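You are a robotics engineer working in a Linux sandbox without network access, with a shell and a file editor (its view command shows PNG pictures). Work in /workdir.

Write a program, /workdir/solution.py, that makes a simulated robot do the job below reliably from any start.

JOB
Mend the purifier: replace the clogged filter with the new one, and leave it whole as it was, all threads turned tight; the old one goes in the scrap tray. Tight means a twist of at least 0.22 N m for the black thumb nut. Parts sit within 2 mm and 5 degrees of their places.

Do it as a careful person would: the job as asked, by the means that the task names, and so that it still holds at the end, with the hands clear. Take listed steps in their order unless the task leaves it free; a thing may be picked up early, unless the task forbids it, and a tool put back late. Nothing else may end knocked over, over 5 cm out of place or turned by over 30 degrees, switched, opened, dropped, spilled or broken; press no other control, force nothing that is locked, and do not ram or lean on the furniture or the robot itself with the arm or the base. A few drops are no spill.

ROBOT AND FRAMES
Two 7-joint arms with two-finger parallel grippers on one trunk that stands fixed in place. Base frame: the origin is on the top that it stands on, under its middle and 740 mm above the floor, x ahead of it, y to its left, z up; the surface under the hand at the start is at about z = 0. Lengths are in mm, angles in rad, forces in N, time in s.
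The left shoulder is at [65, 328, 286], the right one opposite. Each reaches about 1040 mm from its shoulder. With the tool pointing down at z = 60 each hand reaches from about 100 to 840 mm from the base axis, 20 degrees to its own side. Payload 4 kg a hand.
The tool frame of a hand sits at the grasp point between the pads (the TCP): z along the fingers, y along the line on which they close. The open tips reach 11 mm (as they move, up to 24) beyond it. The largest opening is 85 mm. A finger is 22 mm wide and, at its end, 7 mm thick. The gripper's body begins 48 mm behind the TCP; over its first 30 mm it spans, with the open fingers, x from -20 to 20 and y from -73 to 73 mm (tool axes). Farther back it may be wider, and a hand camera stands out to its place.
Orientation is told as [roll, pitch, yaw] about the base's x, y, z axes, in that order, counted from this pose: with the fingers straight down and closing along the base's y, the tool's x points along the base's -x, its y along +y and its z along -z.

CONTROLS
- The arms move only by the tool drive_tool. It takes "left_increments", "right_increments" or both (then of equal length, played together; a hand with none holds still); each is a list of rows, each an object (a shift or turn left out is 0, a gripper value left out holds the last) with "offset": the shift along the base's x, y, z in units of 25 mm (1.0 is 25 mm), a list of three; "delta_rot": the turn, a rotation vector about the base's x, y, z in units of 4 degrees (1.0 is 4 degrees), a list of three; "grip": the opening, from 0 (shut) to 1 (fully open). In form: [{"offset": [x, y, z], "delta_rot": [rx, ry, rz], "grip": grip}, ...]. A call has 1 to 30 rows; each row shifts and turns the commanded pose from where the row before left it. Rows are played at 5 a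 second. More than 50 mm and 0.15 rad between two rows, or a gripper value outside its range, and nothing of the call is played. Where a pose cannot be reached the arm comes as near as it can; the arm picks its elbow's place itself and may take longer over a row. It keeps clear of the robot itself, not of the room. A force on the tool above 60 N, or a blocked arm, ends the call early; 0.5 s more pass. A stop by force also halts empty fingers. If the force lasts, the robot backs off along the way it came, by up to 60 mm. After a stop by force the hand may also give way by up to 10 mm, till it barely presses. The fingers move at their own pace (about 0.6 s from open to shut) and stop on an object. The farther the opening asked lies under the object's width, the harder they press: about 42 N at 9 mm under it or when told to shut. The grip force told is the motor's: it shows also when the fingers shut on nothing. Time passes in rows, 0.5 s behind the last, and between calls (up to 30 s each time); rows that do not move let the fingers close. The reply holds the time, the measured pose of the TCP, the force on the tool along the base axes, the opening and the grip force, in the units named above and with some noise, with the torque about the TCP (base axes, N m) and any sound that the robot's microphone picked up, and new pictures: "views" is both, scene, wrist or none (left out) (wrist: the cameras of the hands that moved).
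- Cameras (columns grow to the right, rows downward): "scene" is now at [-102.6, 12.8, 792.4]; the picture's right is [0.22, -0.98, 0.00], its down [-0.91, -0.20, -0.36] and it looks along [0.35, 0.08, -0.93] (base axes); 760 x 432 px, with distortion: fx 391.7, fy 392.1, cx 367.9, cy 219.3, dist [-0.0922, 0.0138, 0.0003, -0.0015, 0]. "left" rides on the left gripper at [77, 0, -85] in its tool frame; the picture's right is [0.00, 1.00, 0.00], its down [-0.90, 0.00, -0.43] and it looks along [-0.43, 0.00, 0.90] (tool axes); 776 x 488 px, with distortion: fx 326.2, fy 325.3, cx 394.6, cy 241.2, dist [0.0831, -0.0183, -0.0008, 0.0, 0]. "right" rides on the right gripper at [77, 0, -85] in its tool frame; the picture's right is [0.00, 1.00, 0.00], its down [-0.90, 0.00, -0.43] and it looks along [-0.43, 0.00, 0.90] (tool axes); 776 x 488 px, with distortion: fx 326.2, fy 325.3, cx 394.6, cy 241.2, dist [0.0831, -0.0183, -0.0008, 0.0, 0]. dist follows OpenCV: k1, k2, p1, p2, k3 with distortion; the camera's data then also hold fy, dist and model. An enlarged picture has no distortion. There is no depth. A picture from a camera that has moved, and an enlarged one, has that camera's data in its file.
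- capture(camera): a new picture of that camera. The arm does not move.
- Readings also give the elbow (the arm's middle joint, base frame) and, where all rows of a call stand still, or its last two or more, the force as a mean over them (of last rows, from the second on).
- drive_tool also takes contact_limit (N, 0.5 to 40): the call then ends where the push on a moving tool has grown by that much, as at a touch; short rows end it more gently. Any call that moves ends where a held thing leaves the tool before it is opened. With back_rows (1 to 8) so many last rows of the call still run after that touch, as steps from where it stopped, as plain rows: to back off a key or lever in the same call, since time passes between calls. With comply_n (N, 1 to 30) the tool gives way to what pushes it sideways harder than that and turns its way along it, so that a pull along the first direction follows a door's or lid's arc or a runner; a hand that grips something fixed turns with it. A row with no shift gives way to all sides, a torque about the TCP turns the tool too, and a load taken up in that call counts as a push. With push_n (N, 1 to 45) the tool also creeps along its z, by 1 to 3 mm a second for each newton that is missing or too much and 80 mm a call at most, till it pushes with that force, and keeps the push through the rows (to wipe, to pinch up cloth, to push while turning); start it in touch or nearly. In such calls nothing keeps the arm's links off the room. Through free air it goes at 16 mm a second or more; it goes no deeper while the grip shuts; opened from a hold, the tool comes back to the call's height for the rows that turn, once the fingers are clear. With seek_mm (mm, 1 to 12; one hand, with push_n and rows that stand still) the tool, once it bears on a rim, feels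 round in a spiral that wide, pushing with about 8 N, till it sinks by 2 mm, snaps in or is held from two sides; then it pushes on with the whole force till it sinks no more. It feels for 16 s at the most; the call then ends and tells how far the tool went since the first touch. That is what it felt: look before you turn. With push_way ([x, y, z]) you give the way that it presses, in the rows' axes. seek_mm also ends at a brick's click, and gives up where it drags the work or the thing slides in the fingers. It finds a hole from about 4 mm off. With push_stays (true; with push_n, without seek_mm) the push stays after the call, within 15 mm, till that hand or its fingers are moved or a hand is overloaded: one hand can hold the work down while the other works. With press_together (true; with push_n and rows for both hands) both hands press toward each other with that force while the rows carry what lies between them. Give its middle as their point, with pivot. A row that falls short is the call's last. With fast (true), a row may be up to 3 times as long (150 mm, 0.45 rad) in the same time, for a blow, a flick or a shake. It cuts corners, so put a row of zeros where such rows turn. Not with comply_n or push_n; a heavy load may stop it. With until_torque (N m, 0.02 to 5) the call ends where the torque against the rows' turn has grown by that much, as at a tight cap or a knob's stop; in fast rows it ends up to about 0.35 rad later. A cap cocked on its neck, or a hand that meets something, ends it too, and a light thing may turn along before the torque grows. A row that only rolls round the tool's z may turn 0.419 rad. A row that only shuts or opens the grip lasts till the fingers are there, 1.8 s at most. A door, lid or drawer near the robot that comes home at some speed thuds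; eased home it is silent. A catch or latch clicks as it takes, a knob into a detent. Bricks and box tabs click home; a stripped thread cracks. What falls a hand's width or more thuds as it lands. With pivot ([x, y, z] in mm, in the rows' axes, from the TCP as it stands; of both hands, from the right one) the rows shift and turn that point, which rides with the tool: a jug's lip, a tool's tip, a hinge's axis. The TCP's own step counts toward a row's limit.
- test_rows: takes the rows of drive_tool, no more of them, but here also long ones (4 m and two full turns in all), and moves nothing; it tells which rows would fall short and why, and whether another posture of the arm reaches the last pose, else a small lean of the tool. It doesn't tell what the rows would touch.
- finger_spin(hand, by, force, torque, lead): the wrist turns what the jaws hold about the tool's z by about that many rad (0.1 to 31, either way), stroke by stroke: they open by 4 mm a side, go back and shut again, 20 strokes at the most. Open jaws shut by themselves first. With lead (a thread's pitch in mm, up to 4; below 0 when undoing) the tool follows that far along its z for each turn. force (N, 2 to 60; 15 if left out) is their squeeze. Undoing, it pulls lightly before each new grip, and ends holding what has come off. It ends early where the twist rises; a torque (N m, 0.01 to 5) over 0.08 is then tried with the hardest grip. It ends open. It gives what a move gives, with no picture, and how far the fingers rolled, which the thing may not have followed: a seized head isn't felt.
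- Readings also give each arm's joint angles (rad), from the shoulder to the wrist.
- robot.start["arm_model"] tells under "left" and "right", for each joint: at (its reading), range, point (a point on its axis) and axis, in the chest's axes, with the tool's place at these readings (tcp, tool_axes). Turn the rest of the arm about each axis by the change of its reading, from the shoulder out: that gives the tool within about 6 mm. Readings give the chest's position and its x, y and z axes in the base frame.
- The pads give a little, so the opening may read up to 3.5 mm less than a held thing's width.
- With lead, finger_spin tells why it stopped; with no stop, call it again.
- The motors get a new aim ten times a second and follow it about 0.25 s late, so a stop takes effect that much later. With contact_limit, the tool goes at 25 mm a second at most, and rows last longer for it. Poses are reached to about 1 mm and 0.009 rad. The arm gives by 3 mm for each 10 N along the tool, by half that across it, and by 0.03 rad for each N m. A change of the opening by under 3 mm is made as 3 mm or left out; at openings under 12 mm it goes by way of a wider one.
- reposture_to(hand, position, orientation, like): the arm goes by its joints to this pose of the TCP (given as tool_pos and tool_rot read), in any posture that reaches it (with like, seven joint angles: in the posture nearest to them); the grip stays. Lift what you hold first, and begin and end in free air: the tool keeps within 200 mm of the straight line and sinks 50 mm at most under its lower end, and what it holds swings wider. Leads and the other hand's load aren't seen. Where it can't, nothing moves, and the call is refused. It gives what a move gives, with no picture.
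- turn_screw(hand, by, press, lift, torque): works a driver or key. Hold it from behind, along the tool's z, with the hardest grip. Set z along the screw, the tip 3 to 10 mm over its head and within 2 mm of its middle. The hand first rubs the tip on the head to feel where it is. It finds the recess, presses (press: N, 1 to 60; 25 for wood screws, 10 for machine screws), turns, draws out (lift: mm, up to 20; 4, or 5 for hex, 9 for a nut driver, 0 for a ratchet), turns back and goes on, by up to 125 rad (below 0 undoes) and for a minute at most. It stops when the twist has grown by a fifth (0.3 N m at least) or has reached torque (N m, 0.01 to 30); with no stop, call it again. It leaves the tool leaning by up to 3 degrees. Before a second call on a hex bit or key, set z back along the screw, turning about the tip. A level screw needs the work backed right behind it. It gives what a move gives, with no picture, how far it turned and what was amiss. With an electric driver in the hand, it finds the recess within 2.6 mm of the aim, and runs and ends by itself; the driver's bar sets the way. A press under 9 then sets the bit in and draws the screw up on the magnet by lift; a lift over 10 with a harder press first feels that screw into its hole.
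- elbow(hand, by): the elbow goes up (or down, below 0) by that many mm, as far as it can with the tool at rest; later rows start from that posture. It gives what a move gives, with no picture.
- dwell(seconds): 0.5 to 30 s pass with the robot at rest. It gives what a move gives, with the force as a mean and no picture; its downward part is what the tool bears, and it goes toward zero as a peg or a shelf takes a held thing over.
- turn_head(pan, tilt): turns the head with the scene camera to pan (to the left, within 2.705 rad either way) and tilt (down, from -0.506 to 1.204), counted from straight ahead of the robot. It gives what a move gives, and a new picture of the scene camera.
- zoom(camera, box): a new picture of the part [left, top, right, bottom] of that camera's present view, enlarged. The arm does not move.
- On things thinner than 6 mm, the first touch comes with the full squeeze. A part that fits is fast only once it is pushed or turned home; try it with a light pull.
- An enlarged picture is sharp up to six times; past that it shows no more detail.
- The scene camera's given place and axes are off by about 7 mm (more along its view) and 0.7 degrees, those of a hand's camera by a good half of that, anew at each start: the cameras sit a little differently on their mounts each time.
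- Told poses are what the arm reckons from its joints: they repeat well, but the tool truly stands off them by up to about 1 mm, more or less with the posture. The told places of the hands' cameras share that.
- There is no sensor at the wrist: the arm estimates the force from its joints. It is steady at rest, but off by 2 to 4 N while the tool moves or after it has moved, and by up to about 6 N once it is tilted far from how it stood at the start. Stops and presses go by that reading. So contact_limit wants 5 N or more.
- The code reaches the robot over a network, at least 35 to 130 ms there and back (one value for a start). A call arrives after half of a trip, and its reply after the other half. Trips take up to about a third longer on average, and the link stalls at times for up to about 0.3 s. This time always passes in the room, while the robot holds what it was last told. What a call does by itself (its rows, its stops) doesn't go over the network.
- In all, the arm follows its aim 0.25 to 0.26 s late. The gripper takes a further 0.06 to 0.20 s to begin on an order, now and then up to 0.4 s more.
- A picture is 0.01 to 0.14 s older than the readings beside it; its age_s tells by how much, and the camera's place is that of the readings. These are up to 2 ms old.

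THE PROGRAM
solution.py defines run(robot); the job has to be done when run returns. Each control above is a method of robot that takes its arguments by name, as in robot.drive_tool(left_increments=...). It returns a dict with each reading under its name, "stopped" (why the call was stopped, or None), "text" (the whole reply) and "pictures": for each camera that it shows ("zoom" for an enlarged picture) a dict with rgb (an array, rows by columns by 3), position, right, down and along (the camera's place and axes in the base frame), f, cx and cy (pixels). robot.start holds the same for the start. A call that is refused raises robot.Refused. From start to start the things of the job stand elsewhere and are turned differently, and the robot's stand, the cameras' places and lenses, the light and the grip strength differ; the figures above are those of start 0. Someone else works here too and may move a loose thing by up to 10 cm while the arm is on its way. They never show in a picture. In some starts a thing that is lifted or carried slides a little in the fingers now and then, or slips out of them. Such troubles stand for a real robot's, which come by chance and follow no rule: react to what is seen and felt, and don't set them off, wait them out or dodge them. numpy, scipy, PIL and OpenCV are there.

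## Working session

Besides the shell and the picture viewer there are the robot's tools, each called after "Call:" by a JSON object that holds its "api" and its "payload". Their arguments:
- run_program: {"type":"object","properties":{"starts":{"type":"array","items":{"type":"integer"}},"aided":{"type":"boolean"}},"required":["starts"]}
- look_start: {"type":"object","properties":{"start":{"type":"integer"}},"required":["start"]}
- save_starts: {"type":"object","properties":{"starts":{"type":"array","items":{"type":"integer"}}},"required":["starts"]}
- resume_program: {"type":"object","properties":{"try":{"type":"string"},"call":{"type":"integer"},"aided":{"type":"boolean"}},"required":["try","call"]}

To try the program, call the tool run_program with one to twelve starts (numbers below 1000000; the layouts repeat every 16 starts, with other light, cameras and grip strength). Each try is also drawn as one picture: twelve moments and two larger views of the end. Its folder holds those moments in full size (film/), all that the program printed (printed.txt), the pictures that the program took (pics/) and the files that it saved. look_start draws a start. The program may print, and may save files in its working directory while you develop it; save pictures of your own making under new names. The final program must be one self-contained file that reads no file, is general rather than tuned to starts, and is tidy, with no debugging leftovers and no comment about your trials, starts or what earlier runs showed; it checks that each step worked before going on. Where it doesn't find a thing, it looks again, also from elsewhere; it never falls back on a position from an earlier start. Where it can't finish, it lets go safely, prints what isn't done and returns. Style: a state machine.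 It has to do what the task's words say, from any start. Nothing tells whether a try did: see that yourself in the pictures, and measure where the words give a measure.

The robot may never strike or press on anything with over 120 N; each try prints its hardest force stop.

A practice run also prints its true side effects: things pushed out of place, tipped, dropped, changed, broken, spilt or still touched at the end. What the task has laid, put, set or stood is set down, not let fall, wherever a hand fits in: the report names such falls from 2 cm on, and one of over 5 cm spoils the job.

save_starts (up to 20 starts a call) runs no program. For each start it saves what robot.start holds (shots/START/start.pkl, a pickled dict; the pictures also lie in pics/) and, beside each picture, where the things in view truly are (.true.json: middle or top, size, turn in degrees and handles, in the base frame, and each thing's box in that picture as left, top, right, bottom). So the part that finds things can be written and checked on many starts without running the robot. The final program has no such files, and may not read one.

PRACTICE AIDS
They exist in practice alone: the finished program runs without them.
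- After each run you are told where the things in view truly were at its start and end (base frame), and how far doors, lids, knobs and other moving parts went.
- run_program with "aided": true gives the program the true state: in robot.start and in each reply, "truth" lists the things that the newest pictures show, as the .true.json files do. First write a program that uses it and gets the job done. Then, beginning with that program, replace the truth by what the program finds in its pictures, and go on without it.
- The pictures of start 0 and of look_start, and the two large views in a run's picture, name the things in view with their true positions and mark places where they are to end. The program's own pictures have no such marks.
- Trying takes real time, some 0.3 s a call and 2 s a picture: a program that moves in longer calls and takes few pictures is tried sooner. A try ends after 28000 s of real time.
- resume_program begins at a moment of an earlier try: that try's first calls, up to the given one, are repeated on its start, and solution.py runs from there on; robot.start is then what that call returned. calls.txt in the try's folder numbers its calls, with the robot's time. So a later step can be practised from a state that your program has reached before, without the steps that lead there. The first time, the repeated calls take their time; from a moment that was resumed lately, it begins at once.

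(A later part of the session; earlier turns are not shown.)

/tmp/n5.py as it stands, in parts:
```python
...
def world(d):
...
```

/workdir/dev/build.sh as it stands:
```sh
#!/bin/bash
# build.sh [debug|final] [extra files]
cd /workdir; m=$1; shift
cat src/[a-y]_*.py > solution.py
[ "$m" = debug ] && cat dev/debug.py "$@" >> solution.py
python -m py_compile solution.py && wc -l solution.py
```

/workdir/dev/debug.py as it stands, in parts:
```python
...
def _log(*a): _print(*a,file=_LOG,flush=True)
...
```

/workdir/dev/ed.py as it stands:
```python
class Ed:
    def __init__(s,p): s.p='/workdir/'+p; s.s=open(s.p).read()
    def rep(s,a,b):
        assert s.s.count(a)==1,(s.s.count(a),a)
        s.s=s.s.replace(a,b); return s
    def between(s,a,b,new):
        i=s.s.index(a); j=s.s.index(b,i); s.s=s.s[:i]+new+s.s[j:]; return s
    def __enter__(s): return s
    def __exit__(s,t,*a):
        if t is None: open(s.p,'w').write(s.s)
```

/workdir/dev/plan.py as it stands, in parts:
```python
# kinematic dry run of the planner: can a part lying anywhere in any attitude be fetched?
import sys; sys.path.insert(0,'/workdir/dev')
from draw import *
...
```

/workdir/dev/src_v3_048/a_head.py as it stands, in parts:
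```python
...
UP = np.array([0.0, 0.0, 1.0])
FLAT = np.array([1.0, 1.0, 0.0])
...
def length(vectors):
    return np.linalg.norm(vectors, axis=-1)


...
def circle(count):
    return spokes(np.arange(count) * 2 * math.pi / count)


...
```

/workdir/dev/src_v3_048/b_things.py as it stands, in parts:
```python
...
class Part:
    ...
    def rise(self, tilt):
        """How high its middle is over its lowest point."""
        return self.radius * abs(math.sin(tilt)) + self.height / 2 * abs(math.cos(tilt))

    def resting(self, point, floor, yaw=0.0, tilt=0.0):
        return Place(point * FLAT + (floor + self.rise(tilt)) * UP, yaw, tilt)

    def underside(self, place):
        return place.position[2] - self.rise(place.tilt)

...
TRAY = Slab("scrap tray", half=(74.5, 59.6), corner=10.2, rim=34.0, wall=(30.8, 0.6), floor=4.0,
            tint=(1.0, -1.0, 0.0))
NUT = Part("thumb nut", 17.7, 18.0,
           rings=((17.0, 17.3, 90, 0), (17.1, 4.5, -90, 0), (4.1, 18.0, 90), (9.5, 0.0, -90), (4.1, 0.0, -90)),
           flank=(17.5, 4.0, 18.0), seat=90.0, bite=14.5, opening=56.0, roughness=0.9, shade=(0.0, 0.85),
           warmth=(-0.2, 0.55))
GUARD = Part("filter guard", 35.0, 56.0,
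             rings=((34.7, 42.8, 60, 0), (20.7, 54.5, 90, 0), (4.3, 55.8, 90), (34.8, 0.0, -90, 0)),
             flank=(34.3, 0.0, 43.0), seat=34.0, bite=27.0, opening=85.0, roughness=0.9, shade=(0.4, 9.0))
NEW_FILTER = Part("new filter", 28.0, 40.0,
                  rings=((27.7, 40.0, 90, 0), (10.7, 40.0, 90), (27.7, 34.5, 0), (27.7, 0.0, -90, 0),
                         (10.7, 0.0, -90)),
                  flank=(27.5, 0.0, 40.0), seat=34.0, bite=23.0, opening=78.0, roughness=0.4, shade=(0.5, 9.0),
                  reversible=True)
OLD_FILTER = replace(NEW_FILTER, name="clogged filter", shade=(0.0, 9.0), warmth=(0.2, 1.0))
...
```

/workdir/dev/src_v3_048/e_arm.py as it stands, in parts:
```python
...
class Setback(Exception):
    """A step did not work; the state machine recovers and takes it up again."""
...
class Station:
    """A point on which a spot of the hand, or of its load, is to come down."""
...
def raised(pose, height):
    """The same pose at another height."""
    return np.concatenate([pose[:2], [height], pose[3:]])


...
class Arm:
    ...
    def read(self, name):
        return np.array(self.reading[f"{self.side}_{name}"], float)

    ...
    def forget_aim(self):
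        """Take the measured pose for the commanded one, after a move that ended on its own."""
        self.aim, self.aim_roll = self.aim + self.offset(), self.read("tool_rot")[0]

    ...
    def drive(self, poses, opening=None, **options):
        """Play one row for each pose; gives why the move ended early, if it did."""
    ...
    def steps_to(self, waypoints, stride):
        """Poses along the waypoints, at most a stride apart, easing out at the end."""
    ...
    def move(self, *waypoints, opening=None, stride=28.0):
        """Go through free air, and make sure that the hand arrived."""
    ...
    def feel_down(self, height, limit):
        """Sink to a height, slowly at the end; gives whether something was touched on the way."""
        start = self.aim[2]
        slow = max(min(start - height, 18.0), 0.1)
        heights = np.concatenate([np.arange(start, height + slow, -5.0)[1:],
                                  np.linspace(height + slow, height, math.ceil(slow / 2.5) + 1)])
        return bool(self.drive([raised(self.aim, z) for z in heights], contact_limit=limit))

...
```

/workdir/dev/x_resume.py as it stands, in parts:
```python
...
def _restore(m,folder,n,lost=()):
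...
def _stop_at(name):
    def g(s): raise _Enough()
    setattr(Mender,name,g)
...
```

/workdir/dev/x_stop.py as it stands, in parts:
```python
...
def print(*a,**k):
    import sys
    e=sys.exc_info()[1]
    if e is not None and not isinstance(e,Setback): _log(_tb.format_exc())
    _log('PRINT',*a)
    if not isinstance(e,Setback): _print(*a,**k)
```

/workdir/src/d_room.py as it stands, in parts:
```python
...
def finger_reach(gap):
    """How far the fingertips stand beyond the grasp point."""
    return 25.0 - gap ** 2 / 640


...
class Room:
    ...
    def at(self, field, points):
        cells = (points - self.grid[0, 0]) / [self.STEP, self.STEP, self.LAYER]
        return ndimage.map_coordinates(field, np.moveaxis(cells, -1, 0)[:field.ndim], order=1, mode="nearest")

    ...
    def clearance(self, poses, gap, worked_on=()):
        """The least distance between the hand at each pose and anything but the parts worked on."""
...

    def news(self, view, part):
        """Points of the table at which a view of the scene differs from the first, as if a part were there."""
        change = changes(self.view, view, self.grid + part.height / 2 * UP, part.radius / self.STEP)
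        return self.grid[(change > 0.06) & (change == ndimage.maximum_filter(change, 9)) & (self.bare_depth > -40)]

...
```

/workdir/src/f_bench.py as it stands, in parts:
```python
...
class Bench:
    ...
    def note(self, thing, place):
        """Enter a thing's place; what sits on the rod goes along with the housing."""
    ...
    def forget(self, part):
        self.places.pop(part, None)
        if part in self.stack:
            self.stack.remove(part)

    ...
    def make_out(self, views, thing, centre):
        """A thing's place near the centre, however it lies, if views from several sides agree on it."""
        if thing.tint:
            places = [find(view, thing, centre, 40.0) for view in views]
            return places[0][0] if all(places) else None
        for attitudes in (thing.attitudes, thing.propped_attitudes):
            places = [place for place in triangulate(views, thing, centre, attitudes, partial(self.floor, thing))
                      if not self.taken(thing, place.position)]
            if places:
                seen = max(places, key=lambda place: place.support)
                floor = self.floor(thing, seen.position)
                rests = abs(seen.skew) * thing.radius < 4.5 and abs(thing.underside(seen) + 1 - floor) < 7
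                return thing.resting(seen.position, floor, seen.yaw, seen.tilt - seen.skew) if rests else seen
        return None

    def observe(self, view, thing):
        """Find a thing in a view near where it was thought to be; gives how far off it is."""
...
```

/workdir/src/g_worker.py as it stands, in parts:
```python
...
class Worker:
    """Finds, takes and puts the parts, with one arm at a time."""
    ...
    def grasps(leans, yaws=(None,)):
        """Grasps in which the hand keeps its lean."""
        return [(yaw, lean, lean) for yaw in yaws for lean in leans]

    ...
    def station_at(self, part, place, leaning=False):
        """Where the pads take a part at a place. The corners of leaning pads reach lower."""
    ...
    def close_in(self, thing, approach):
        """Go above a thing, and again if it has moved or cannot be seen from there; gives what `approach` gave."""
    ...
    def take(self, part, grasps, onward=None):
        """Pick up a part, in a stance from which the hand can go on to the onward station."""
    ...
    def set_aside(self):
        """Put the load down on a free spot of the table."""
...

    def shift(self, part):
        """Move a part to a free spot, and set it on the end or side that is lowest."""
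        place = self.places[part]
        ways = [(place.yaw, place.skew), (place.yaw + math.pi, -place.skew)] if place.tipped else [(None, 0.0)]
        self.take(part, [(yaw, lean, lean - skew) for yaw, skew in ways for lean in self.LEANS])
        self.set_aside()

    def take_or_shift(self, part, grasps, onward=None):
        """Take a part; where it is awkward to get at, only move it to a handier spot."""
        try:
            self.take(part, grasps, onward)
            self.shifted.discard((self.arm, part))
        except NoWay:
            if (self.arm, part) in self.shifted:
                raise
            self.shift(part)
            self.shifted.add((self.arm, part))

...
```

View /tmp/m.png

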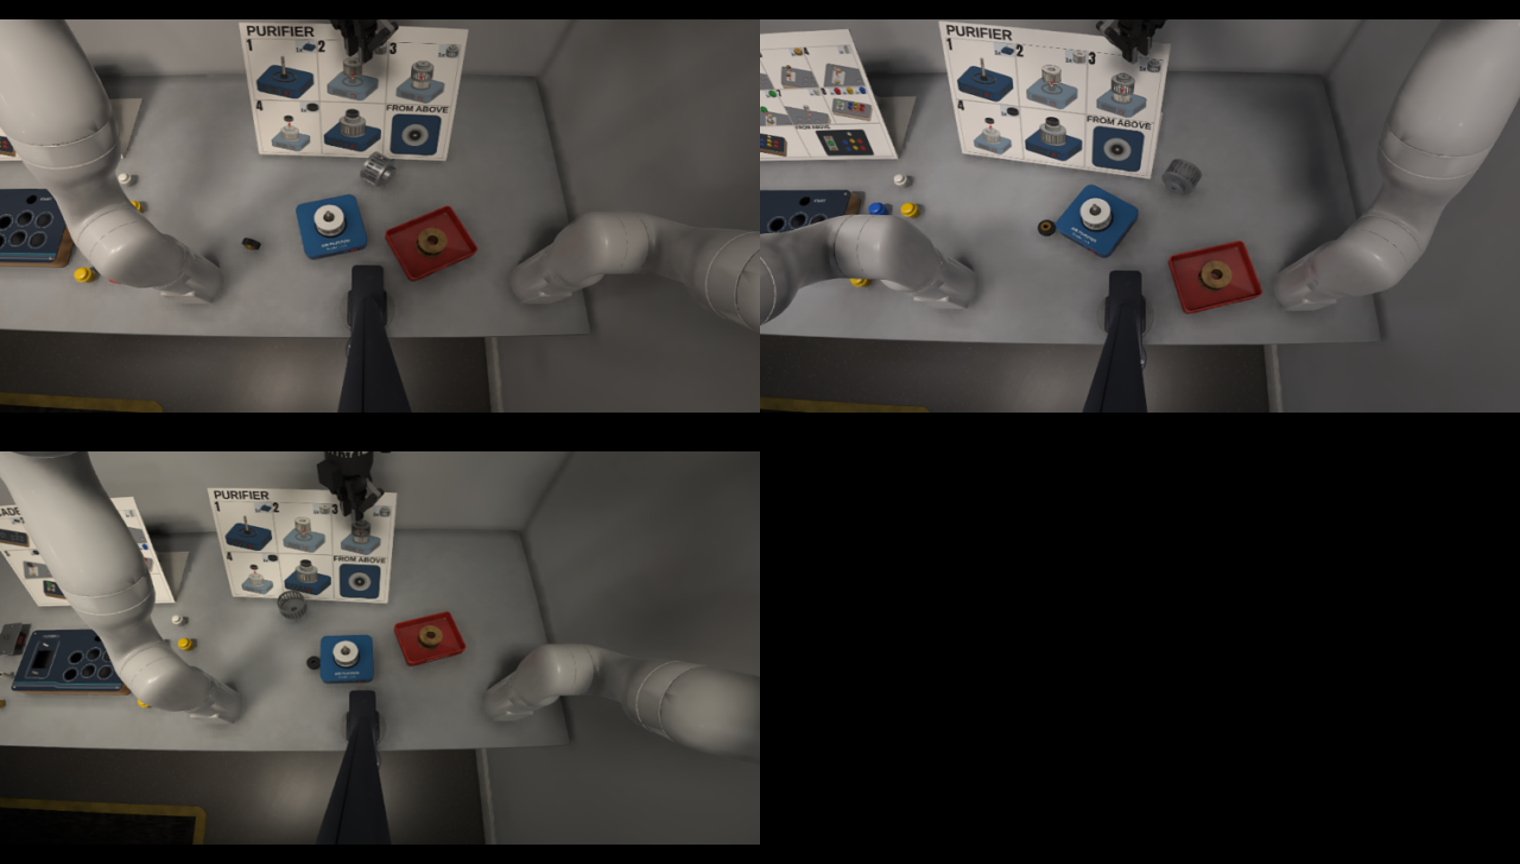

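```bash
cd /workdir; sed -n '436,458p' runs/051_start1014/log.txt | cut -c1-170 | grep -v "test ok"; echo; sed -n '157,200p' runs/051_start1011/log.txt | grep -v "test ok" | grep "====\|PRINT\|DROP\|capt\|MAKE" | cut -c1-170; grep -n "DROP clog" -A45 runs/051_start1011/log.txt | grep "====\|PRINT\|DROP\|MAKE\|RES lower" | cut -c1-170; grep -n "DROP clog" -A60 runs/051_start1010/log.txt | grep "====\|PRINT\|DROP\|MAKE\|RES lower" | cut -c1-170
```

```text
329 t733 drive_ r 2r [289.8 -134.3 70.4] [0 -0.72 2.61] F [1.6 0.5 1.2] Mz 0.3 gap 69.7 q7 -0.4 E [352 -303 587]   
330 t736 drive_ r 13r contact_limit=7.0 [289.7 -134.5 38.3] [0 -0.72 2.61] F [1.4 -1.1 2.4] Mz 0.19 gap 69.7 q7 -0.4 E [374 -301 564]  STOP stopped in row 13 (right hand)
   RES lower -1.49
331 t737 drive_ r 1r [289.6 -134.5 38.2] [0 -0.72 2.61] F [1.1 -0.9 2] Mz 0.18 gap 85.1 q7 -0.4 E [375 -301 564]   
332 t738 drive_ r 4r [290 -134.4 123] [0 -0.72 2.61] F [1.3 -1.1 3.6] Mz -0.14 gap 85.1 q7 -0.5 E [314 -307 621]   
333 t740 drive_ r 3r [290.4 -134.3 164.9] [0 -0.72 2.61] F [1.3 0.7 2] Mz 0.04 gap 85.1 q7 -0.5 E [284 -311 642]   
335 t741 drive_ r 4r [289 -133 165.1] [-0 -0.24 2.62] F [0.2 -0.8 2] Mz -0.17 gap 85.1 q7 -0.9 E [168 -291 691]   
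336 t742 drive_ r 4r [288.1 -132.8 165.5] [-0 -0.06 3.08] F [0.7 -1.7 -0.7] Mz -0.26 gap 85.1 q7 -0.8 E [146 -289 696]   
337 t744 drive_ r 4r [287.6 -132.4 164.8] [0 0 -2.73] F [-0.3 -1 1] Mz -0.13 gap 85.1 q7 -0.4 E [138 -296 698]   
338 t745 drive_ r 4r [287.7 -132.9 164.6] [-0 0 -2.24] F [-0.8 -1.4 1.1] Mz -0.18 gap 85.1 q7 0.1 E [144 -301 697]   
339 t746 drive_ r 4r [287.5 -132.7 165] [0 0 -1.75] F [-0.3 -0.4 1.2] Mz -0.02 gap 85.1 q7 0.5 E [148 -307 697]   
340 t748 drive_ r 4r [286.6 -132.9 164.9] [-0 0 -1.26] F [-0.9 -1.5 0.1] Mz -0.12 gap 85.1 q7 1.0 E [155 -314 695]   
341 t749 drive_ r 4r [286.4 -133 165.1] [0 0 -0.78] F [-0.1 -1.2 1.5] Mz -0.06 gap 85.1 q7 1.4 E [162 -321 694]   
342 t751 elbow r by=400 [286.4 -132.9 165] [0 0 -0.78] F [0 -1.3 1.5] Mz -0.12 gap 85.1 q7 1.6 E [128 -286 699]   
343 t752 drive_ r 3r [284.9 -132.1 164.7] [-0 -0.11 -0.53] F [0.3 1 0.9] Mz -0.05 gap 85.1 q7 1.7 E [114 -279 700]   
344 t754 drive_ r 3r [283.8 -132.3 164.5] [-0 -0.47 -0.52] F [0 -1.4 -0.2] Mz -0.02 gap 85.1 q7 1.0 E [82 -229 694]   
345 t755 drive_ r 3r [283.3 -130.4 165.3] [-0 -0.72 -0.52] F [-1.7 -0.8 -0.1] Mz 0.03 gap 85.1 q7 0.6 E [60 -170 675]   
346 capt H[206 57]z0y-122 F[206 58]z34y-25TILT180 G[301 -109]z-14y59TILT90 N[192 160]z0y-156TILT180 O[82 -167]z4y-93 T[82 -166]z0y-76
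   FIND filter guard r16 none err None 0.0s
   FIND filter guard r130 [301.7 -109.1 35] yaw 149 tilt 90 sup 0.95 n1 err [0.7 -0.1 0] 0.5s
   RES observe 27.99
PRINT Setback while trying to put the guard back: no way for the right hand to [303.0, -110.0, 35.0]

125 capt H[159 17]z0y-97 F[59 190]z0y125 G[361 -177]z132y171 N[180 149]z0y165 O[159 17]z34y-97 T[203 -193]z0y-84
130 capt H[159 17]z0y-97 F[59 190]z0y125 G[360 -176]z0y171 N[180 149]z0y165 O[159 17]z34y-97 T[203 -193]z0y-84
===== scrap_old_filter ['clogged filter']
135 capt H[159 17]z0y-97 F[59 190]z0y125 G[360 -176]z0y171 N[180 149]z0y165 O[159 17]z34y-97 T[203 -193]z0y-84
139 capt H[159 17]z0y-97 F[59 190]z0y125 G[360 -176]z0y171 N[180 149]z0y165 O[159 17]z34y-97 T[203 -193]z0y-84
DROP clogged filter row 1 of 5 from [188 -101 165 4 0]
PRINT Setback while trying to put the clogged filter in the scrap tray: the clogged filter has slipped out of the fingers
===== recover []
===== search []
147 capt H[159 17]z0y-97 F[59 190]z0y125 G[360 -176]z0y171 N[180 149]z0y165 O[216 -210]z4y47TILT180 T[203 -195]z0y-85
151 capt H[159 17]z0y-97 F[59 190]z0y125 G[360 -176]z0y171 N[180 149]z0y165 O[216 -210]z4y47TILT180 T[203 -195]z0y-85
189:DROP clogged filter row 1 of 5 from [188 -101 165 4 0]
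191-PRINT Setback while trying to put the clogged filter in the scrap tray: the clogged filter has slipped out of the fingers
192-===== recover []
193-===== search []
206-   MAKEOUT clogged filter [216 -211 0] [215.8 -209.8 24] yaw -1 tilt -0 sup 0.00 truth ([216.0, -210.0, 24.0], 180) 7.1s
207-===== scrap_old_filter []
157:DROP clogged filter row 1 of 5 from [154 -124 165 4 -0]
159-PRINT Setback while trying to put the clogged filter in the scrap tray: the clogged filter has slipped out of the fingers
160-===== recover []
164-===== search []
176-   MAKEOUT clogged filter [150 -126 0] [149.6 -126 24] yaw -3 tilt -0 sup 0.00 truth ([149.0, -125.0, 24.0], 0) 5.5s
177-===== scrap_old_filter []
203-   RES lower -0.2
211-===== fit_new_filter []
```

```bash
cd /workdir; for s in 1018 1020; do echo "#### $s"; grep -n "PRINT\|DROP" runs/051_start$s/log.txt | cut -c1-150 | head -12; done; python - <<'EOF'
from PIL import Image
import glob
m=Image.new('RGB',(1520,432))
for i,s in enumerate((1018,1020)):
    f=sorted(x for x in glob.glob(f'/workdir/runs/051_start{s}/pics/*_scene.png') if '000_' not in x)[0]
    m.paste(Image.open(f).resize((760,432)),(i*760,0))
m.save('/tmp/m.png')
EOF
```

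```text
#### 1018
80:DROP thumb nut row 2 of 5 from [219 62 165 4 -0]
82:PRINT Setback while trying to undo the thumb nut: the thumb nut has slipped out of the fingers
117:DROP filter guard row 0 of 7 from [177 -105 165 1 0]
119:PRINT Setback while trying to take the guard off: the filter guard has slipped out of the fingers
194:DROP clogged filter row 2 of 5 from [177 -105 66 0 0]
196:PRINT Setback while trying to put the clogged filter in the scrap tray: the clogged filter has slipped out of the fingers
303:DROP filter guard row 2 of 4 from [234 20 40 3 -1]
305:PRINT Setback while trying to put the guard back: the filter guard has slipped out of the fingers
387:PRINT Setback while trying to find what is missing: the left hand has not found the filter guard
475:PRINT Setback while trying to find what is missing: the right hand has not found the filter guard
572:PRINT Setback while trying to find what is missing: the left hand has not found the filter guard
648:PRINT Setback while trying to find what is missing: the right hand has not found the filter guard
#### 1020
112:DROP filter guard row 0 of 5 from [171 52 67 7 0]
114:PRINT Setback while trying to take the guard off: the filter guard has slipped out of the fingers
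180:DROP clogged filter row 4 of 6 from [169 55 165 5 -0]
182:PRINT Setback while trying to put the clogged filter in the scrap tray: the clogged filter has slipped out of the fingers
326:DROP filter guard row 3 of 8 from [236 233 165 7 -0]
328:PRINT Setback while trying to put the guard back: the filter guard has slipped out of the fingers
417:PRINT Setback while trying to put the guard back: no way for the right hand to [274.0, 274.0, 27.0]
608:DROP thumb nut row 2 of 5 from [156 93 165 2 0]
610:PRINT Setback while trying to put the thumb nut back: the thumb nut has slipped out of the fingers
799:PRINT Setback while trying to find what is missing: the left hand has not found the thumb nut
926:PRINT Setback while trying to find what is missing: the right hand has not found the thumb nut
1093:PRINT Setback while trying to find what is missing: the left hand has not found the thumb nut
```

View /tmp/m.png

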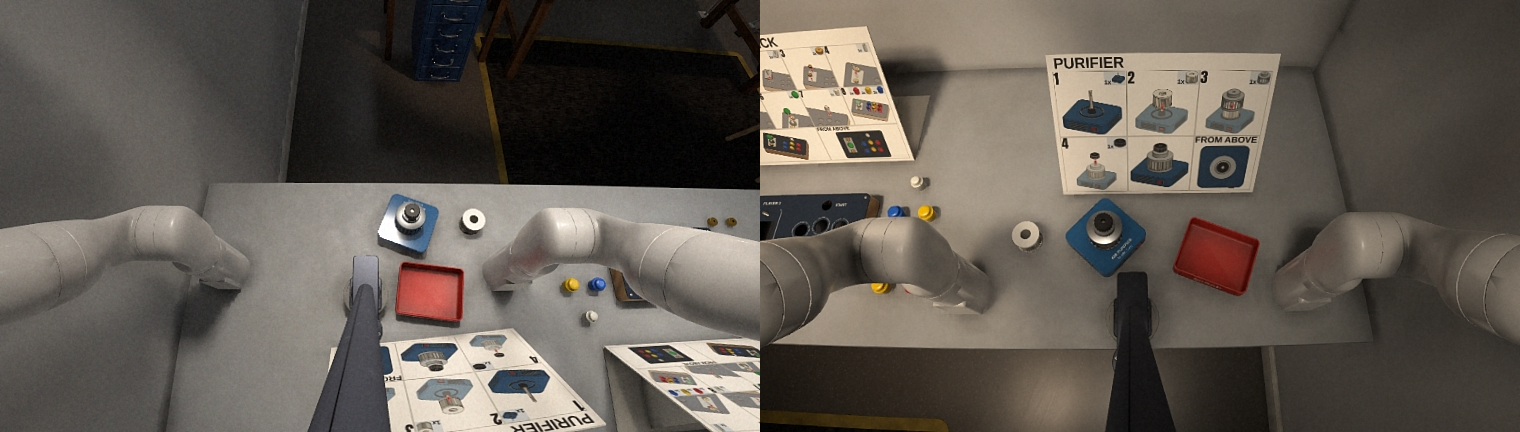

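```bash
cd /workdir; cp -r src dev/src_v4_050; python - <<'EOF'
import sys; sys.path.insert(0,'/workdir/dev')
from ed import Ed
with Ed('src/f_bench.py') as e:
    e.rep('''                rests = abs(seen.skew) * thing.radius < 4.5 and abs(thing.underside(seen) + 1 - floor) < 7
''','''                rests = abs(seen.skew) * thing.radius < 4.5 and abs(thing.underside(seen) + 1 - floor) < 7
                rests |= thing.underside(seen) < -7     # propped like that, it would stick in the table
''')
with Ed('src/d_room.py') as e:
    e.rep('''    def news(self, view, part):''','''    def way_out(self, part):
        """A short shift along the table that gives a hemmed-in part more room; or None."""
        tracks = self.places[part].position * FLAT + circle(16)[:, None] * np.linspace(0, 45, 4)[:, None]
        free = [self.at(self.bare_depth, tracks), self.at(self.clutter_distance, tracks) - 20]
        free += [length(tracks - foot) - radius for foot, radius, _ in self.posts]
        for thing, place in self.places.items():
            if thing is not part:
                distance = thing.distance(place, tracks)
                free.append(np.abs(distance) if thing is TRAY else distance)
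        free = np.minimum(np.min(free, 0) - part.radius, 50)
        best = free.sum(1).argmax()
        return tracks[best, -1] - tracks[best, 0] if free[best, -1] > free[best, 0] + 8 else None

    def news(self, view, part):''')
with Ed('src/g_worker.py') as e:
    e.between('''    def shift(self, part):''','''    def take_or_shift(''','''    def drag(self, part, way):
        """Draw a part along the table, with the fingertips set astride it or on its top."""
        def station():
            place = self.places[part]
            top = place.position * FLAT + part.top(place) * UP
            return Station(top, (0.0, 0.0, finger_reach(gap)), gap, (part,))

        def approach():
            place = self.places[part]
            yaws = (place.yaw, place.yaw + math.pi) if place.tipped else (None,)
            arm.approach(self.room, station(), self.grasps(self.LEANS[:5], yaws))

        arm, gap = self.arm, 1.1 * part.radius
        self.close_in(part, approach)
        pose = station().pose(*arm.aim[3:])
        arm.move(raised(pose, pose[2] + 15))
        arm.feel_down(pose[2] - 20, 6.0)
        arm.drive(arm.steps_to([arm.aim + [*way, 0, 0]], 4.0), push_n=6.0, push_way=[0, 0, -1])
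        arm.forget_aim()
        arm.rise()
        self.places[part].position += way
        if self.observe(part) > 0.7 * length(way):
            raise Setback(f"the {part.name} does not come along")

    def shift(self, part):
        """Move a part to a free spot, and set it on the end or side that is lowest."""
        while not self.arm.load:
            place = self.places[part]
            ways = [(place.yaw, place.skew), (place.yaw + math.pi, -place.skew)] if place.tipped else [(None, 0.0)]
            try:
                self.take(part, [(yaw, lean, lean - skew) for yaw, skew in ways for lean in self.LEANS])
            except NoWay:
                way = None if part in self.bench.stack else self.room.way_out(part)
                if way is None:
                    raise
                self.drag(part, way)
        self.set_aside()

''')
EOF
awk 'length>115' src/*.py; dev/build.sh final; cat > /tmp/w.py <<'EOF'
import sys; sys.path.insert(0,'/tmp')
from n5 import *
for d,part,c,yaw,tilt in (('051_start1010',GUARD,(317,-27),236,90),('051_start1014',GUARD,(301,-109),149,90),('051_start1019',GUARD,(338,178),0,180),('048_start237',OLD_FILTER,(158,-26),None,90),('048_start225',NUT,(309,172),0,0),('048_start228',NUT,(114,161),211,90)):
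    m,E=world('runs/'+d); T={}
    for e in E: T.update(e['all'])
    if yaw is None: yaw=T[data.NAMES[part.name]]['yaw']+90
    m.bench.forget(part); m.places.pop(NEW_FILTER,None); m.bench.note(part,part.resting(np.array([*c,0.]),0,math.radians(yaw),math.radians(tilt))); pl=m.places[part]
    gap=1.1*part.radius; st=Station(pl.position*FLAT+part.top(pl)*UP,(0,0,finger_reach(gap)),gap,(part,))
    yaws=np.array([pl.yaw,pl.yaw+math.pi]) if pl.tipped else np.arange(24)*math.pi/12
    st2=m.station_at(part,pl,True)
    print(d,part.name,'way',m.room.way_out(part),'drag clear',[round(float(m.room.clearance(st.pose(yaws,l),gap,(part,)).max())) for l in Worker.LEANS],'grasp clear',[round(float(m.room.clearance(st2.pose(yaws,l),st2.gap,(part,)).max())) for l in Worker.LEANS])
EOF
python /tmp/w.py
```

```text
1901 solution.py
051_start1010 filter guard way [-41.57457896 -17.22075446   0.        ] drag clear [14, 21, 21, 26, 26, 28, 30, 32] grasp clear [-15, -12, -12, -10, -10, -8, -6, -4]
051_start1014 filter guard way [-17.22075446 -41.57457896   0.        ] drag clear [11, 18, 18, 24, 24, 30, 31, 9] grasp clear [-9, -8, -8, -7, -7, -6, -5, -5]
051_start1019 filter guard way [-45.   0.   0.] drag clear [11, 1, 27, 10, 28, 21, 30, 31] grasp clear [-3, -17, 13, -10, 17, 4, 17, 18]
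048_start237 clogged filter way [45.  0.  0.] drag clear [29, 28, 28, 27, 27, 26, 25, 24] grasp clear [-5, -5, -5, -5, -5, -5, -5, -6]
048_start225 thumb nut way [-45.   0.   0.] drag clear [-12, -24, 4, -11, 8, 1, 11, 11] grasp clear [-16, -25, -2, -20, 3, -7, 3, 3]
048_start228 thumb nut way [-41.57457896  17.22075446   0.        ] drag clear [31, 32, 32, 27, 27, 20, 15, 11] grasp clear [26, 29, 29, 16, 16, 11, 6, 1]
```

```bash
cd /workdir; for d in 051_start1010 051_start1014 051_start1019 048_start237 048_start228; do echo $d; grep -B8 "PRINT.*no way" runs/$d/log.txt | grep -m1 -B8 "PRINT.*no way" | grep "^[0-9]* capt" | tail -1 | cut -c1-160; done; cat > dev/x_r.py <<'EOF'

_CASE=('051_start1010',0,(GUARD,),'fit_nut')
def _setup(m):
    _restore(m,*_CASE[:3]); _stop_at(_CASE[3])
EOF
```

```text
051_start1010
225 capt H[184 73]z0y-76 F[184 73]z34y-33 G[317 -27]z-14y146TILT90 N[141 233]z0y72TILT90 O[144 -127]z4y-76 T[146 -126]z0y-65
051_start1014
346 capt H[206 57]z0y-122 F[206 58]z34y-25TILT180 G[301 -109]z-14y59TILT90 N[192 160]z0y-156TILT180 O[82 -167]z4y-93 T[82 -166]z0y-76
051_start1019
279 capt H[182 38]z0y-89 F[182 38]z34y-3 G[338 178]z0y-93TILT180 N[174 118]z0y-101 O[238 -167]z4y-88 T[239 -166]z0y-74
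048_start237
137 capt H[159 -131]z0y100 F[6 -201]z0y-140 G[218 56]z0y81 N[211 -253]z0y107 O[161 -27]z-8y87TILT90 T[93 138]z0y87
048_start228
474 capt H[227 103]z0y-87 F[227 103]z34y-90 G[228 103]z34y-130 N[114 161]z-7y120TILT90 O[181 -80]z4y-69 T[181 -81]z0y-88
```

```bash
cd /workdir; cat > dev/x_r.py <<'EOF'

_CASES=[('051_start1010',225,(GUARD,),'fit_nut'),('051_start1014',346,(GUARD,),'fit_nut'),('051_start1019',279,(GUARD,),'fit_nut'),
        ('048_start237',137,(OLD_FILTER,),'fit_new_filter'),('048_start228',474,(NUT,),'run_nut_down')]
def _setup(m):
    def t(c): return float(open('/workdir/runs/'+c[0]+'/calls.txt').read().splitlines()[c[1]-1].split()[1])
    c=min(_CASES,key=lambda c:abs(t(c)-m.robot.start['time_s'])); _log('CASE',c[0])
    _restore(m,*c[:3]); _stop_at(c[3])
EOF
dev/build.sh debug dev/x_resume.py dev/x_r.py
```

```text
2022 solution.py
```

Call:
{"api": "resume_program", "payload": {"try": "051_start1010", "call": 225, "aided": true}}

```text
start 1010: the program ran to its end; ended at 886 s after 234 calls; force stops 0; side effects: ft clogged was dropped, not set down; picture: runs/052_start1010/film.png
truly, at the start (base frame, mm): blue purifier housing middle [184.0, 72.0, 51.0], turned -76.0 degrees; new filter middle [235.0, 265.0, 20.0], turned -33.0 degrees; steel filter guard middle [184.0, 72.0, 62.0], turned -76.0 degrees; black thumb nut middle [184.0, 72.0, 99.0], turned -76.0 degrees; clogged filter middle [184.0, 72.0, 54.0], turned -76.0 degrees; scrap top [152.0, -122.0, 4.0], turned -62.0 degrees; leaflet middle [467.0, 30.0, 133.0], turned -92.0 degrees; leaflet middle [466.0, 770.0, 133.0], turned -90.0 degrees; small white push button middle [303.0, 530.0, 18.0], turned -90.0 degrees; yellow push button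 middle [228.0, 495.0, 18.0], turned -90.0 degrees; blue push button middle [228.0, 565.0, 18.0], turned -90.0 degrees; scrap tray middle [152.0, -122.0, 18.0], turned -62.0 degrees
truly, at the end (base frame, mm): blue purifier housing middle [184.0, 73.0, 51.0], turned -76.0 degrees; new filter middle [184.0, 73.0, 54.0], turned -33.0 degrees; steel filter guard middle [185.0, 73.0, 62.0], turned -16.0 degrees; black thumb nut middle [141.0, 233.0, 18.0], turned 72.0 degrees; clogged filter middle [144.0, -127.0, 24.0], turned -76.0 degrees; scrap top [146.0, -126.0, 4.0], turned -65.0 degrees; scrap tray middle [146.0, -126.0, 18.0], turned -65.0 degrees; leaflet middle [467.0, 30.0, 133.0], turned -92.0 degrees; yellow push button middle [228.0, 495.0, 18.0], turned -90.0 degrees
Setback while trying to put the guard back: the filter guard is not in sight
Setback while trying to put the guard back: the filter guard is not in sight
Setback while trying to put the guard back: no way for the right hand to [255.0, 268.0, 35.0]
reached the end of the experiment
```

```bash
cd /workdir; grep -v "test ok" runs/052_start1010/log.txt | sed -n '1,400p' | grep "====\|PRINT\|capt\|MAKE\|push_n\|contact_limit\|FIND filter\|RES" | sed 's/H\[[^G]*G/G/; s/ N\[.*//; s/ q7.*STOP/ STOP/' | cut -c1-150 | head -90
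```

```text
===== search ['new filter']
1 capt G[317 -27]z-14y146TILT90
   FIND filter guard r120 [317.4 -28.2 35] yaw 236 tilt 90 sup 0.75 n5 err [0.4 -1.2 0] 7.4s
6 capt G[317 -27]z-14y146TILT90
12 capt G[317 -27]z-14y146TILT90
   MAKEOUT filter guard [317 -28 0] [317.3 -28 35] yaw 236 tilt 90 sup 0.00 truth ([317.0, -27.0, 35.0], 90) 5.7s
===== fit_guard ['new filter']
16 capt G[317 -27]z-14y146TILT90
   FIND filter guard r16 [317.2 -27.6 35] yaw 236 tilt 90 sup 0.71 n1 err [0.2 -0.6 0] 0.2s
   RES observe 0.41
18 t590 drive_ r 12r contact_limit=6.0 [313.8 -31.6 87.1] [-0 0.18 -2.16] F [-0.8 -1 -0.7] Mz -0.2 gap 38.6 STOP stopped in row 8 (right hand): the fo
19 t593 drive_ r 13r push_n=6.0 push_way=[0, 0, -1] [271.2 -47.7 90.6] [0 0.18 -2.16] F [-1.3 -3.1 6.8] Mz 0.01 gap 39.4 q7 0.0 E [165 -213 676]   
21 capt G[271 -75]z0y176TILT180
   FIND filter guard r16 none err None 0.0s
   FIND filter guard r130 none err None 1.4s
PRINT Setback while trying to put the guard back: the filter guard is not in sight
===== recover ['new filter']
===== search ['new filter']
22 capt G[271 -75]z0y176TILT180
   FIND filter guard r120 [271.4 -74.9 28] yaw 0 tilt 180 sup 0.58 n1 err [0.4 0.1 0] 10.0s
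26 capt G[271 -75]z0y176TILT180
31 capt G[271 -75]z0y176TILT180
   MAKEOUT filter guard [271 -75 0] [271.3 -75.3 28] yaw 1 tilt 180 sup 0.00 truth ([271.0, -75.0, 28.0], 180) 6.4s
===== fit_guard ['new filter']
44 capt G[271 -75]z0y176TILT180
   FIND filter guard r16 [272.1 -75.9 28] yaw 181 tilt 180 sup 0.84 n1 err [1.1 -0.9 0] 0.2s
   RES observe 1.03
50 capt G[271 -75]z0y176TILT180
   FIND filter guard r16 none err None 0.2s
   FIND filter guard r130 none err None 0.9s
PRINT Setback while trying to put the guard back: the filter guard is not in sight
===== recover ['new filter']
===== search ['new filter']
55 capt G[271 -75]z0y176TILT180
   FIND filter guard r120 [271.9 -75.9 28] yaw 0 tilt 180 sup 0.84 n1 err [0.9 -0.9 0] 8.7s
60 capt G[271 -75]z0y176TILT180
66 capt G[271 -75]z0y176TILT180
   MAKEOUT filter guard [272 -76 0] [271.7 -75.1 28] yaw -8 tilt 180 sup 0.00 truth ([271.0, -75.0, 28.0], 180) 5.9s
===== fit_guard ['new filter']
71 capt G[271 -75]z0y176TILT180
   FIND filter guard r16 [271.2 -76.6 28] yaw 172 tilt 180 sup 0.87 n2 err [0.2 -1.6 0] 0.2s
   RES observe 1.62
74 capt G[271 -75]z0y176TILT180
   FIND filter guard r16 [271.3 -76.4 28] yaw 352 tilt 180 sup 0.71 n1 err [0.3 -1.4 0] 0.2s
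   RES observe 0.22
76 t687 drive_ r 15r contact_limit=10.0 [271.7 -72.7 32.1] [0 -0.72 -1.72] F [-0.5 -1 0.3] Mz 0.14 gap 85.0 q7 0.4 E [175 -2 522]   
88 capt G[254 216]z125y97TILT90
91 t709 drive_ r 13r contact_limit=7.0 [251.3 214.9 38.1] [-0 0.86 -3.03] F [-2.6 -0.3 0.6] Mz 0.04 gap 69.4 STOP stopped in row 13 (right hand): the 
   RES lower -0.91
110 capt G[256 198]z-11y96TILT90
   FIND filter guard r16 [257.5 197.8 35] yaw 6 tilt 90 sup 0.76 n1 err [1.5 -0.2 -0] 0.1s
   FIND filter guard r130 [257.5 197.8 35] yaw 6 tilt 90 sup 0.76 n1 err [1.5 -0.2 0] 0.7s
   RES observe 17.74
113 capt G[256 198]z-11y96TILT90
   FIND filter guard r16 [257.9 197.8 35] yaw 6 tilt 90 sup 0.77 n1 err [1.9 -0.2 0] 0.2s
   RES observe 0.42
116 capt G[256 198]z-11y96TILT90
   FIND filter guard r16 [257.4 197.5 35] yaw 6 tilt 90 sup 0.65 n1 err [1.4 -0.5 0] 0.2s
   RES observe 0.62
118 t740 drive_ r 16r contact_limit=10.0 [256.4 197.3 41.6] [-0 0 0.11] F [-0.6 0.3 -0.6] Mz -0.09 gap 84.6 q7 1.9 E [209 -39 551]   
125 capt G[255 266]z112y-75TILT90
127 t755 drive_ r 12r contact_limit=7.0 [255.8 264.8 41.8] [0 0 -2.88] F [-1 -0.6 1.3] Mz 0.16 gap 69.4 STOP stopped in row 12 (right hand): the force
   RES lower -0.1
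130 capt G[254 268]z-12y-75TILT90
   FIND filter guard r16 [254.5 267.7 35] yaw -164 tilt 90 sup 0.62 n2 err [0.5 -0.3 0] 0.1s
   RES observe 3.13
PRINT Setback while trying to put the guard back: no way for the right hand to [255.0, 268.0, 35.0]
===== recover ['new filter']
===== survey ['new filter']
146 capt G[254 268]z-12y-75TILT90
149 capt G[254 268]z-12y-75TILT90
153 capt G[254 268]z-12y-75TILT90
157 capt G[254 268]z-12y-75TILT90
160 capt G[254 268]z-12y-75TILT90
===== fit_guard ['new filter']
165 capt G[254 268]z-12y-75TILT90
   FIND filter guard r16 [254 267.6 35] yaw -163 tilt 90 sup 0.59 n1 err [-0 -0.4 0] 0.2s
   RES observe 0.52
167 capt G[254 268]z-12y-75TILT90
   FIND filter guard r16 [253.7 268 35] yaw -164 tilt 90 sup 0.71 n1 err [-0.3 0 0] 0.2s
   RES observe 0.53
170 t809 drive_ l 16r contact_limit=10.0 [255.8 268.8 41.3] [-0 -0.18 -2.86] F [0.5 0.3 1.7] Mz -0.11 gap 85.0 q7 -0.2 E [258 298 656]   
175 capt G[257 217]z111y-45TILT90
177 t820 drive_ l 13r contact_limit=7.0 [257.8 217.4 41.3] [-0 -0.18 -2.36] F [-0.1 0.6 1.1] Mz -0.13 gap 69.0 STOP stopped in row 12 (left hand): the
   RES lower -0.18
180 capt G[253 220]z-14y-46TILT90
   FIND filter guard r16 [252.5 219.4 35] yaw -134 tilt 90 sup 0.68 n1 err [-0.5 -0.6 0] 0.2s
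   RES observe 5.13
185 capt G[253 220]z-14y-46TILT90
   FIND filter guard r16 [252.7 220.2 35] yaw -135 tilt 90 sup 0.74 n1 err [-0.3 0.2 0] 0.2s
```

```bash
cd /workdir; python - <<'EOF'
import sys; sys.path.insert(0,'/workdir/dev')
from ed import Ed
with Ed('src/g_worker.py') as e:
    e.between('''    def drag(self, part, way):''','''        arm.feel_down(pose[2] - 20, 6.0)''','''    def drag(self, part, way):
        """Draw a part along the table, with the fingertips set astride it or on its top."""
        def approach():
            place = self.places[part]
            waist = place.position + (np.mean(part.flank[1:]) - part.height / 2) * place.axis
            top = Station(waist * FLAT + part.top(place) * UP, (0.0, 0.0, finger_reach(gap)), gap, (part,))
            yaws = (place.yaw, place.yaw + math.pi) if place.tipped else (None,)
            arm.approach(self.room, top, self.grasps(self.LEANS[:5], yaws))
            return top.pose(*arm.aim[3:])

        arm, gap = self.arm, 1.4 * part.radius
        pose = self.close_in(part, approach)
        arm.move(raised(pose, pose[2] + 15))
''')
    e.rep("arm.feel_down(pose[2] - 20, 6.0)","arm.feel_down(pose[2] - part.radius, 6.0)")
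EOF
dev/build.sh debug dev/x_resume.py dev/x_r.py; cat > /tmp/show.sh <<'EOF'
grep -v "test ok" $1/log.txt | grep "====\|PRINT\|capt\|MAKE\|push_n\|RES obs" | sed "s/capt .*\($2\[[^]]*\][^ ]*\).*/\1/; s/ q7.*STOP/ STOP/" | cut -c1-130 | head -${3:-24}
EOF
```

```text
2019 solution.py
```

Call:
{"api": "resume_program", "payload": {"try": "051_start1014", "call": 346, "aided": true}}

```text
start 1014: the program ran to its end; ended at 988 s after 161 calls; force stops 0; side effects: none; picture: runs/053_start1014/film.png
truly, at the start (base frame, mm): blue purifier housing middle [206.0, 57.0, 51.0], turned -122.0 degrees; new filter middle [49.0, 184.0, 20.0], turned 122.0 degrees; steel filter guard middle [206.0, 57.0, 62.0], turned -122.0 degrees; black thumb nut middle [206.0, 57.0, 99.0], turned -122.0 degrees; clogged filter middle [206.0, 57.0, 54.0], turned -122.0 degrees; scrap top [82.0, -166.0, 4.0], turned -76.0 degrees; leaflet middle [444.0, 141.0, 133.0], turned -100.0 degrees; small white push button middle [303.0, 480.0, 18.0], turned -90.0 degrees; yellow push button middle [228.0, 445.0, 18.0], turned -90.0 degrees; leaflet middle [467.0, 720.0, 133.0], turned -90.0 degrees; blue push button middle [228.0, 515.0, 18.0], turned -90.0 degrees; scrap tray middle [82.0, -166.0, 18.0], turned -76.0 degrees
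truly, at the end (base frame, mm): blue purifier housing middle [206.0, 57.0, 51.0], turned -122.0 degrees; new filter middle [206.0, 58.0, 54.0], turned -25.0 degrees; steel filter guard middle [206.0, 57.0, 62.0], turned -175.0 degrees; black thumb nut middle [192.0, 160.0, 9.0], turned -156.0 degrees; clogged filter middle [82.0, -167.0, 24.0], turned -93.0 degrees; scrap top [82.0, -166.0, 4.0], turned -76.0 degrees; leaflet middle [445.0, 142.0, 133.0], turned -99.0 degrees; scrap tray middle [82.0, -166.0, 18.0], turned -76.0 degrees; yellow push button middle [228.0, 445.0, 18.0], turned -90.0 degrees
Setback while trying to put the guard back: the filter guard is not in sight
Setback while trying to put the guard back: the filter guard is not in sight
reached the end of the experiment
```

Call:
{"api": "resume_program", "payload": {"try": "048_start237", "call": 137, "aided": true}}

```text
start 237: the program ran to its end; ended at 579 s after 139 calls; force stops 0; side effects: none; picture: runs/054_start237/film.png
truly, at the start (base frame, mm): blue purifier housing middle [159.0, -130.0, 51.0], turned 100.0 degrees; new filter middle [6.0, -201.0, 20.0], turned -140.0 degrees; steel filter guard middle [159.0, -130.0, 62.0], turned 100.0 degrees; black thumb nut middle [159.0, -130.0, 99.0], turned 100.0 degrees; clogged filter middle [159.0, -130.0, 54.0], turned 100.0 degrees; scrap top [93.0, 137.0, 4.0], turned 87.0 degrees
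truly, at the end (base frame, mm): blue purifier housing middle [159.0, -131.0, 51.0], turned 100.0 degrees; new filter middle [6.0, -201.0, 20.0], turned -140.0 degrees; steel filter guard middle [218.0, 56.0, 28.0], turned 81.0 degrees; black thumb nut middle [211.0, -253.0, 9.0], turned 107.0 degrees; clogged filter middle [93.0, 137.0, 24.0], turned -100.0 degrees; scrap top [93.0, 138.0, 4.0], turned 87.0 degrees; scrap tray middle [93.0, 138.0, 18.0], turned 87.0 degrees; leaflet middle [-182.0, -189.0, 133.0], turned 82.0 degrees
Setback while trying to put the clogged filter in the scrap tray: the clogged filter does not come along
reached the end of the experiment
```

Call:
{"api": "resume_program", "payload": {"try": "051_start1019", "call": 279, "aided": true}}

```text
start 1019: the program ran to its end; ended at 981 s after 210 calls; force stops 0; side effects: none; picture: runs/055_start1019/film.png
truly, at the start (base frame, mm): blue purifier housing middle [181.0, 37.0, 51.0], turned -88.0 degrees; new filter middle [63.0, 115.0, 20.0], turned -10.0 degrees; steel filter guard middle [181.0, 37.0, 62.0], turned -88.0 degrees; black thumb nut middle [181.0, 37.0, 99.0], turned -88.0 degrees; scrap top [239.0, -166.0, 4.0], turned -74.0 degrees; leaflet middle [469.0, 135.0, 133.0], turned -94.0 degrees; scrap tray middle [239.0, -166.0, 18.0], turned -74.0 degrees; small white push button middle [303.0, 480.0, 18.0], turned -90.0 degrees
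truly, at the end (base frame, mm): blue purifier housing middle [182.0, 38.0, 51.0], turned -89.0 degrees; steel filter guard middle [181.0, 38.0, 62.0], turned -81.0 degrees; black thumb nut middle [174.0, 118.0, 9.0], turned -101.0 degrees; clogged filter middle [238.0, -167.0, 24.0], turned -88.0 degrees; scrap top [239.0, -166.0, 4.0], turned -74.0 degrees; scrap tray middle [239.0, -166.0, 18.0], turned -74.0 degrees; leaflet middle [469.0, 135.0, 133.0], turned -94.0 degrees; yellow push button middle [228.0, 445.0, 18.0], turned -90.0 degrees
Setback while trying to put the guard back: the filter guard is not in sight
Setback while trying to put the guard back: the filter guard has slipped out of the fingers
reached the end of the experiment
```

Call:
{"api": "resume_program", "payload": {"try": "051_start1010", "call": 225, "aided": true}}

```text
start 1010: the program ran to its end; ended at 836 s after 198 calls; force stops 0; side effects: ft clogged was dropped, not set down; picture: runs/056_start1010/film.png
truly, at the start (base frame, mm): blue purifier housing middle [184.0, 72.0, 51.0], turned -76.0 degrees; new filter middle [235.0, 265.0, 20.0], turned -33.0 degrees; steel filter guard middle [184.0, 72.0, 62.0], turned -76.0 degrees; black thumb nut middle [184.0, 72.0, 99.0], turned -76.0 degrees; clogged filter middle [184.0, 72.0, 54.0], turned -76.0 degrees; scrap top [152.0, -122.0, 4.0], turned -62.0 degrees; leaflet middle [467.0, 30.0, 133.0], turned -92.0 degrees; leaflet middle [466.0, 770.0, 133.0], turned -90.0 degrees; small white push button middle [303.0, 530.0, 18.0], turned -90.0 degrees; yellow push button middle [228.0, 495.0, 18.0], turned -90.0 degrees; blue push button middle [228.0, 565.0, 18.0], turned -90.0 degrees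; scrap tray middle [152.0, -122.0, 18.0], turned -62.0 degrees
truly, at the end (base frame, mm): blue purifier housing middle [184.0, 73.0, 51.0], turned -76.0 degrees; new filter middle [184.0, 73.0, 54.0], turned -33.0 degrees; steel filter guard middle [184.0, 73.0, 62.0], turned -112.0 degrees; black thumb nut middle [141.0, 233.0, 18.0], turned 72.0 degrees; clogged filter middle [144.0, -127.0, 24.0], turned -76.0 degrees; scrap top [146.0, -126.0, 4.0], turned -65.0 degrees; scrap tray middle [146.0, -126.0, 18.0], turned -65.0 degrees; leaflet middle [467.0, 30.0, 133.0], turned -92.0 degrees
Setback while trying to put the guard back: the filter guard is not in sight
Setback while trying to put the guard back: no way for the right hand to [258.0, 263.0, 35.0]
reached the end of the experiment
```

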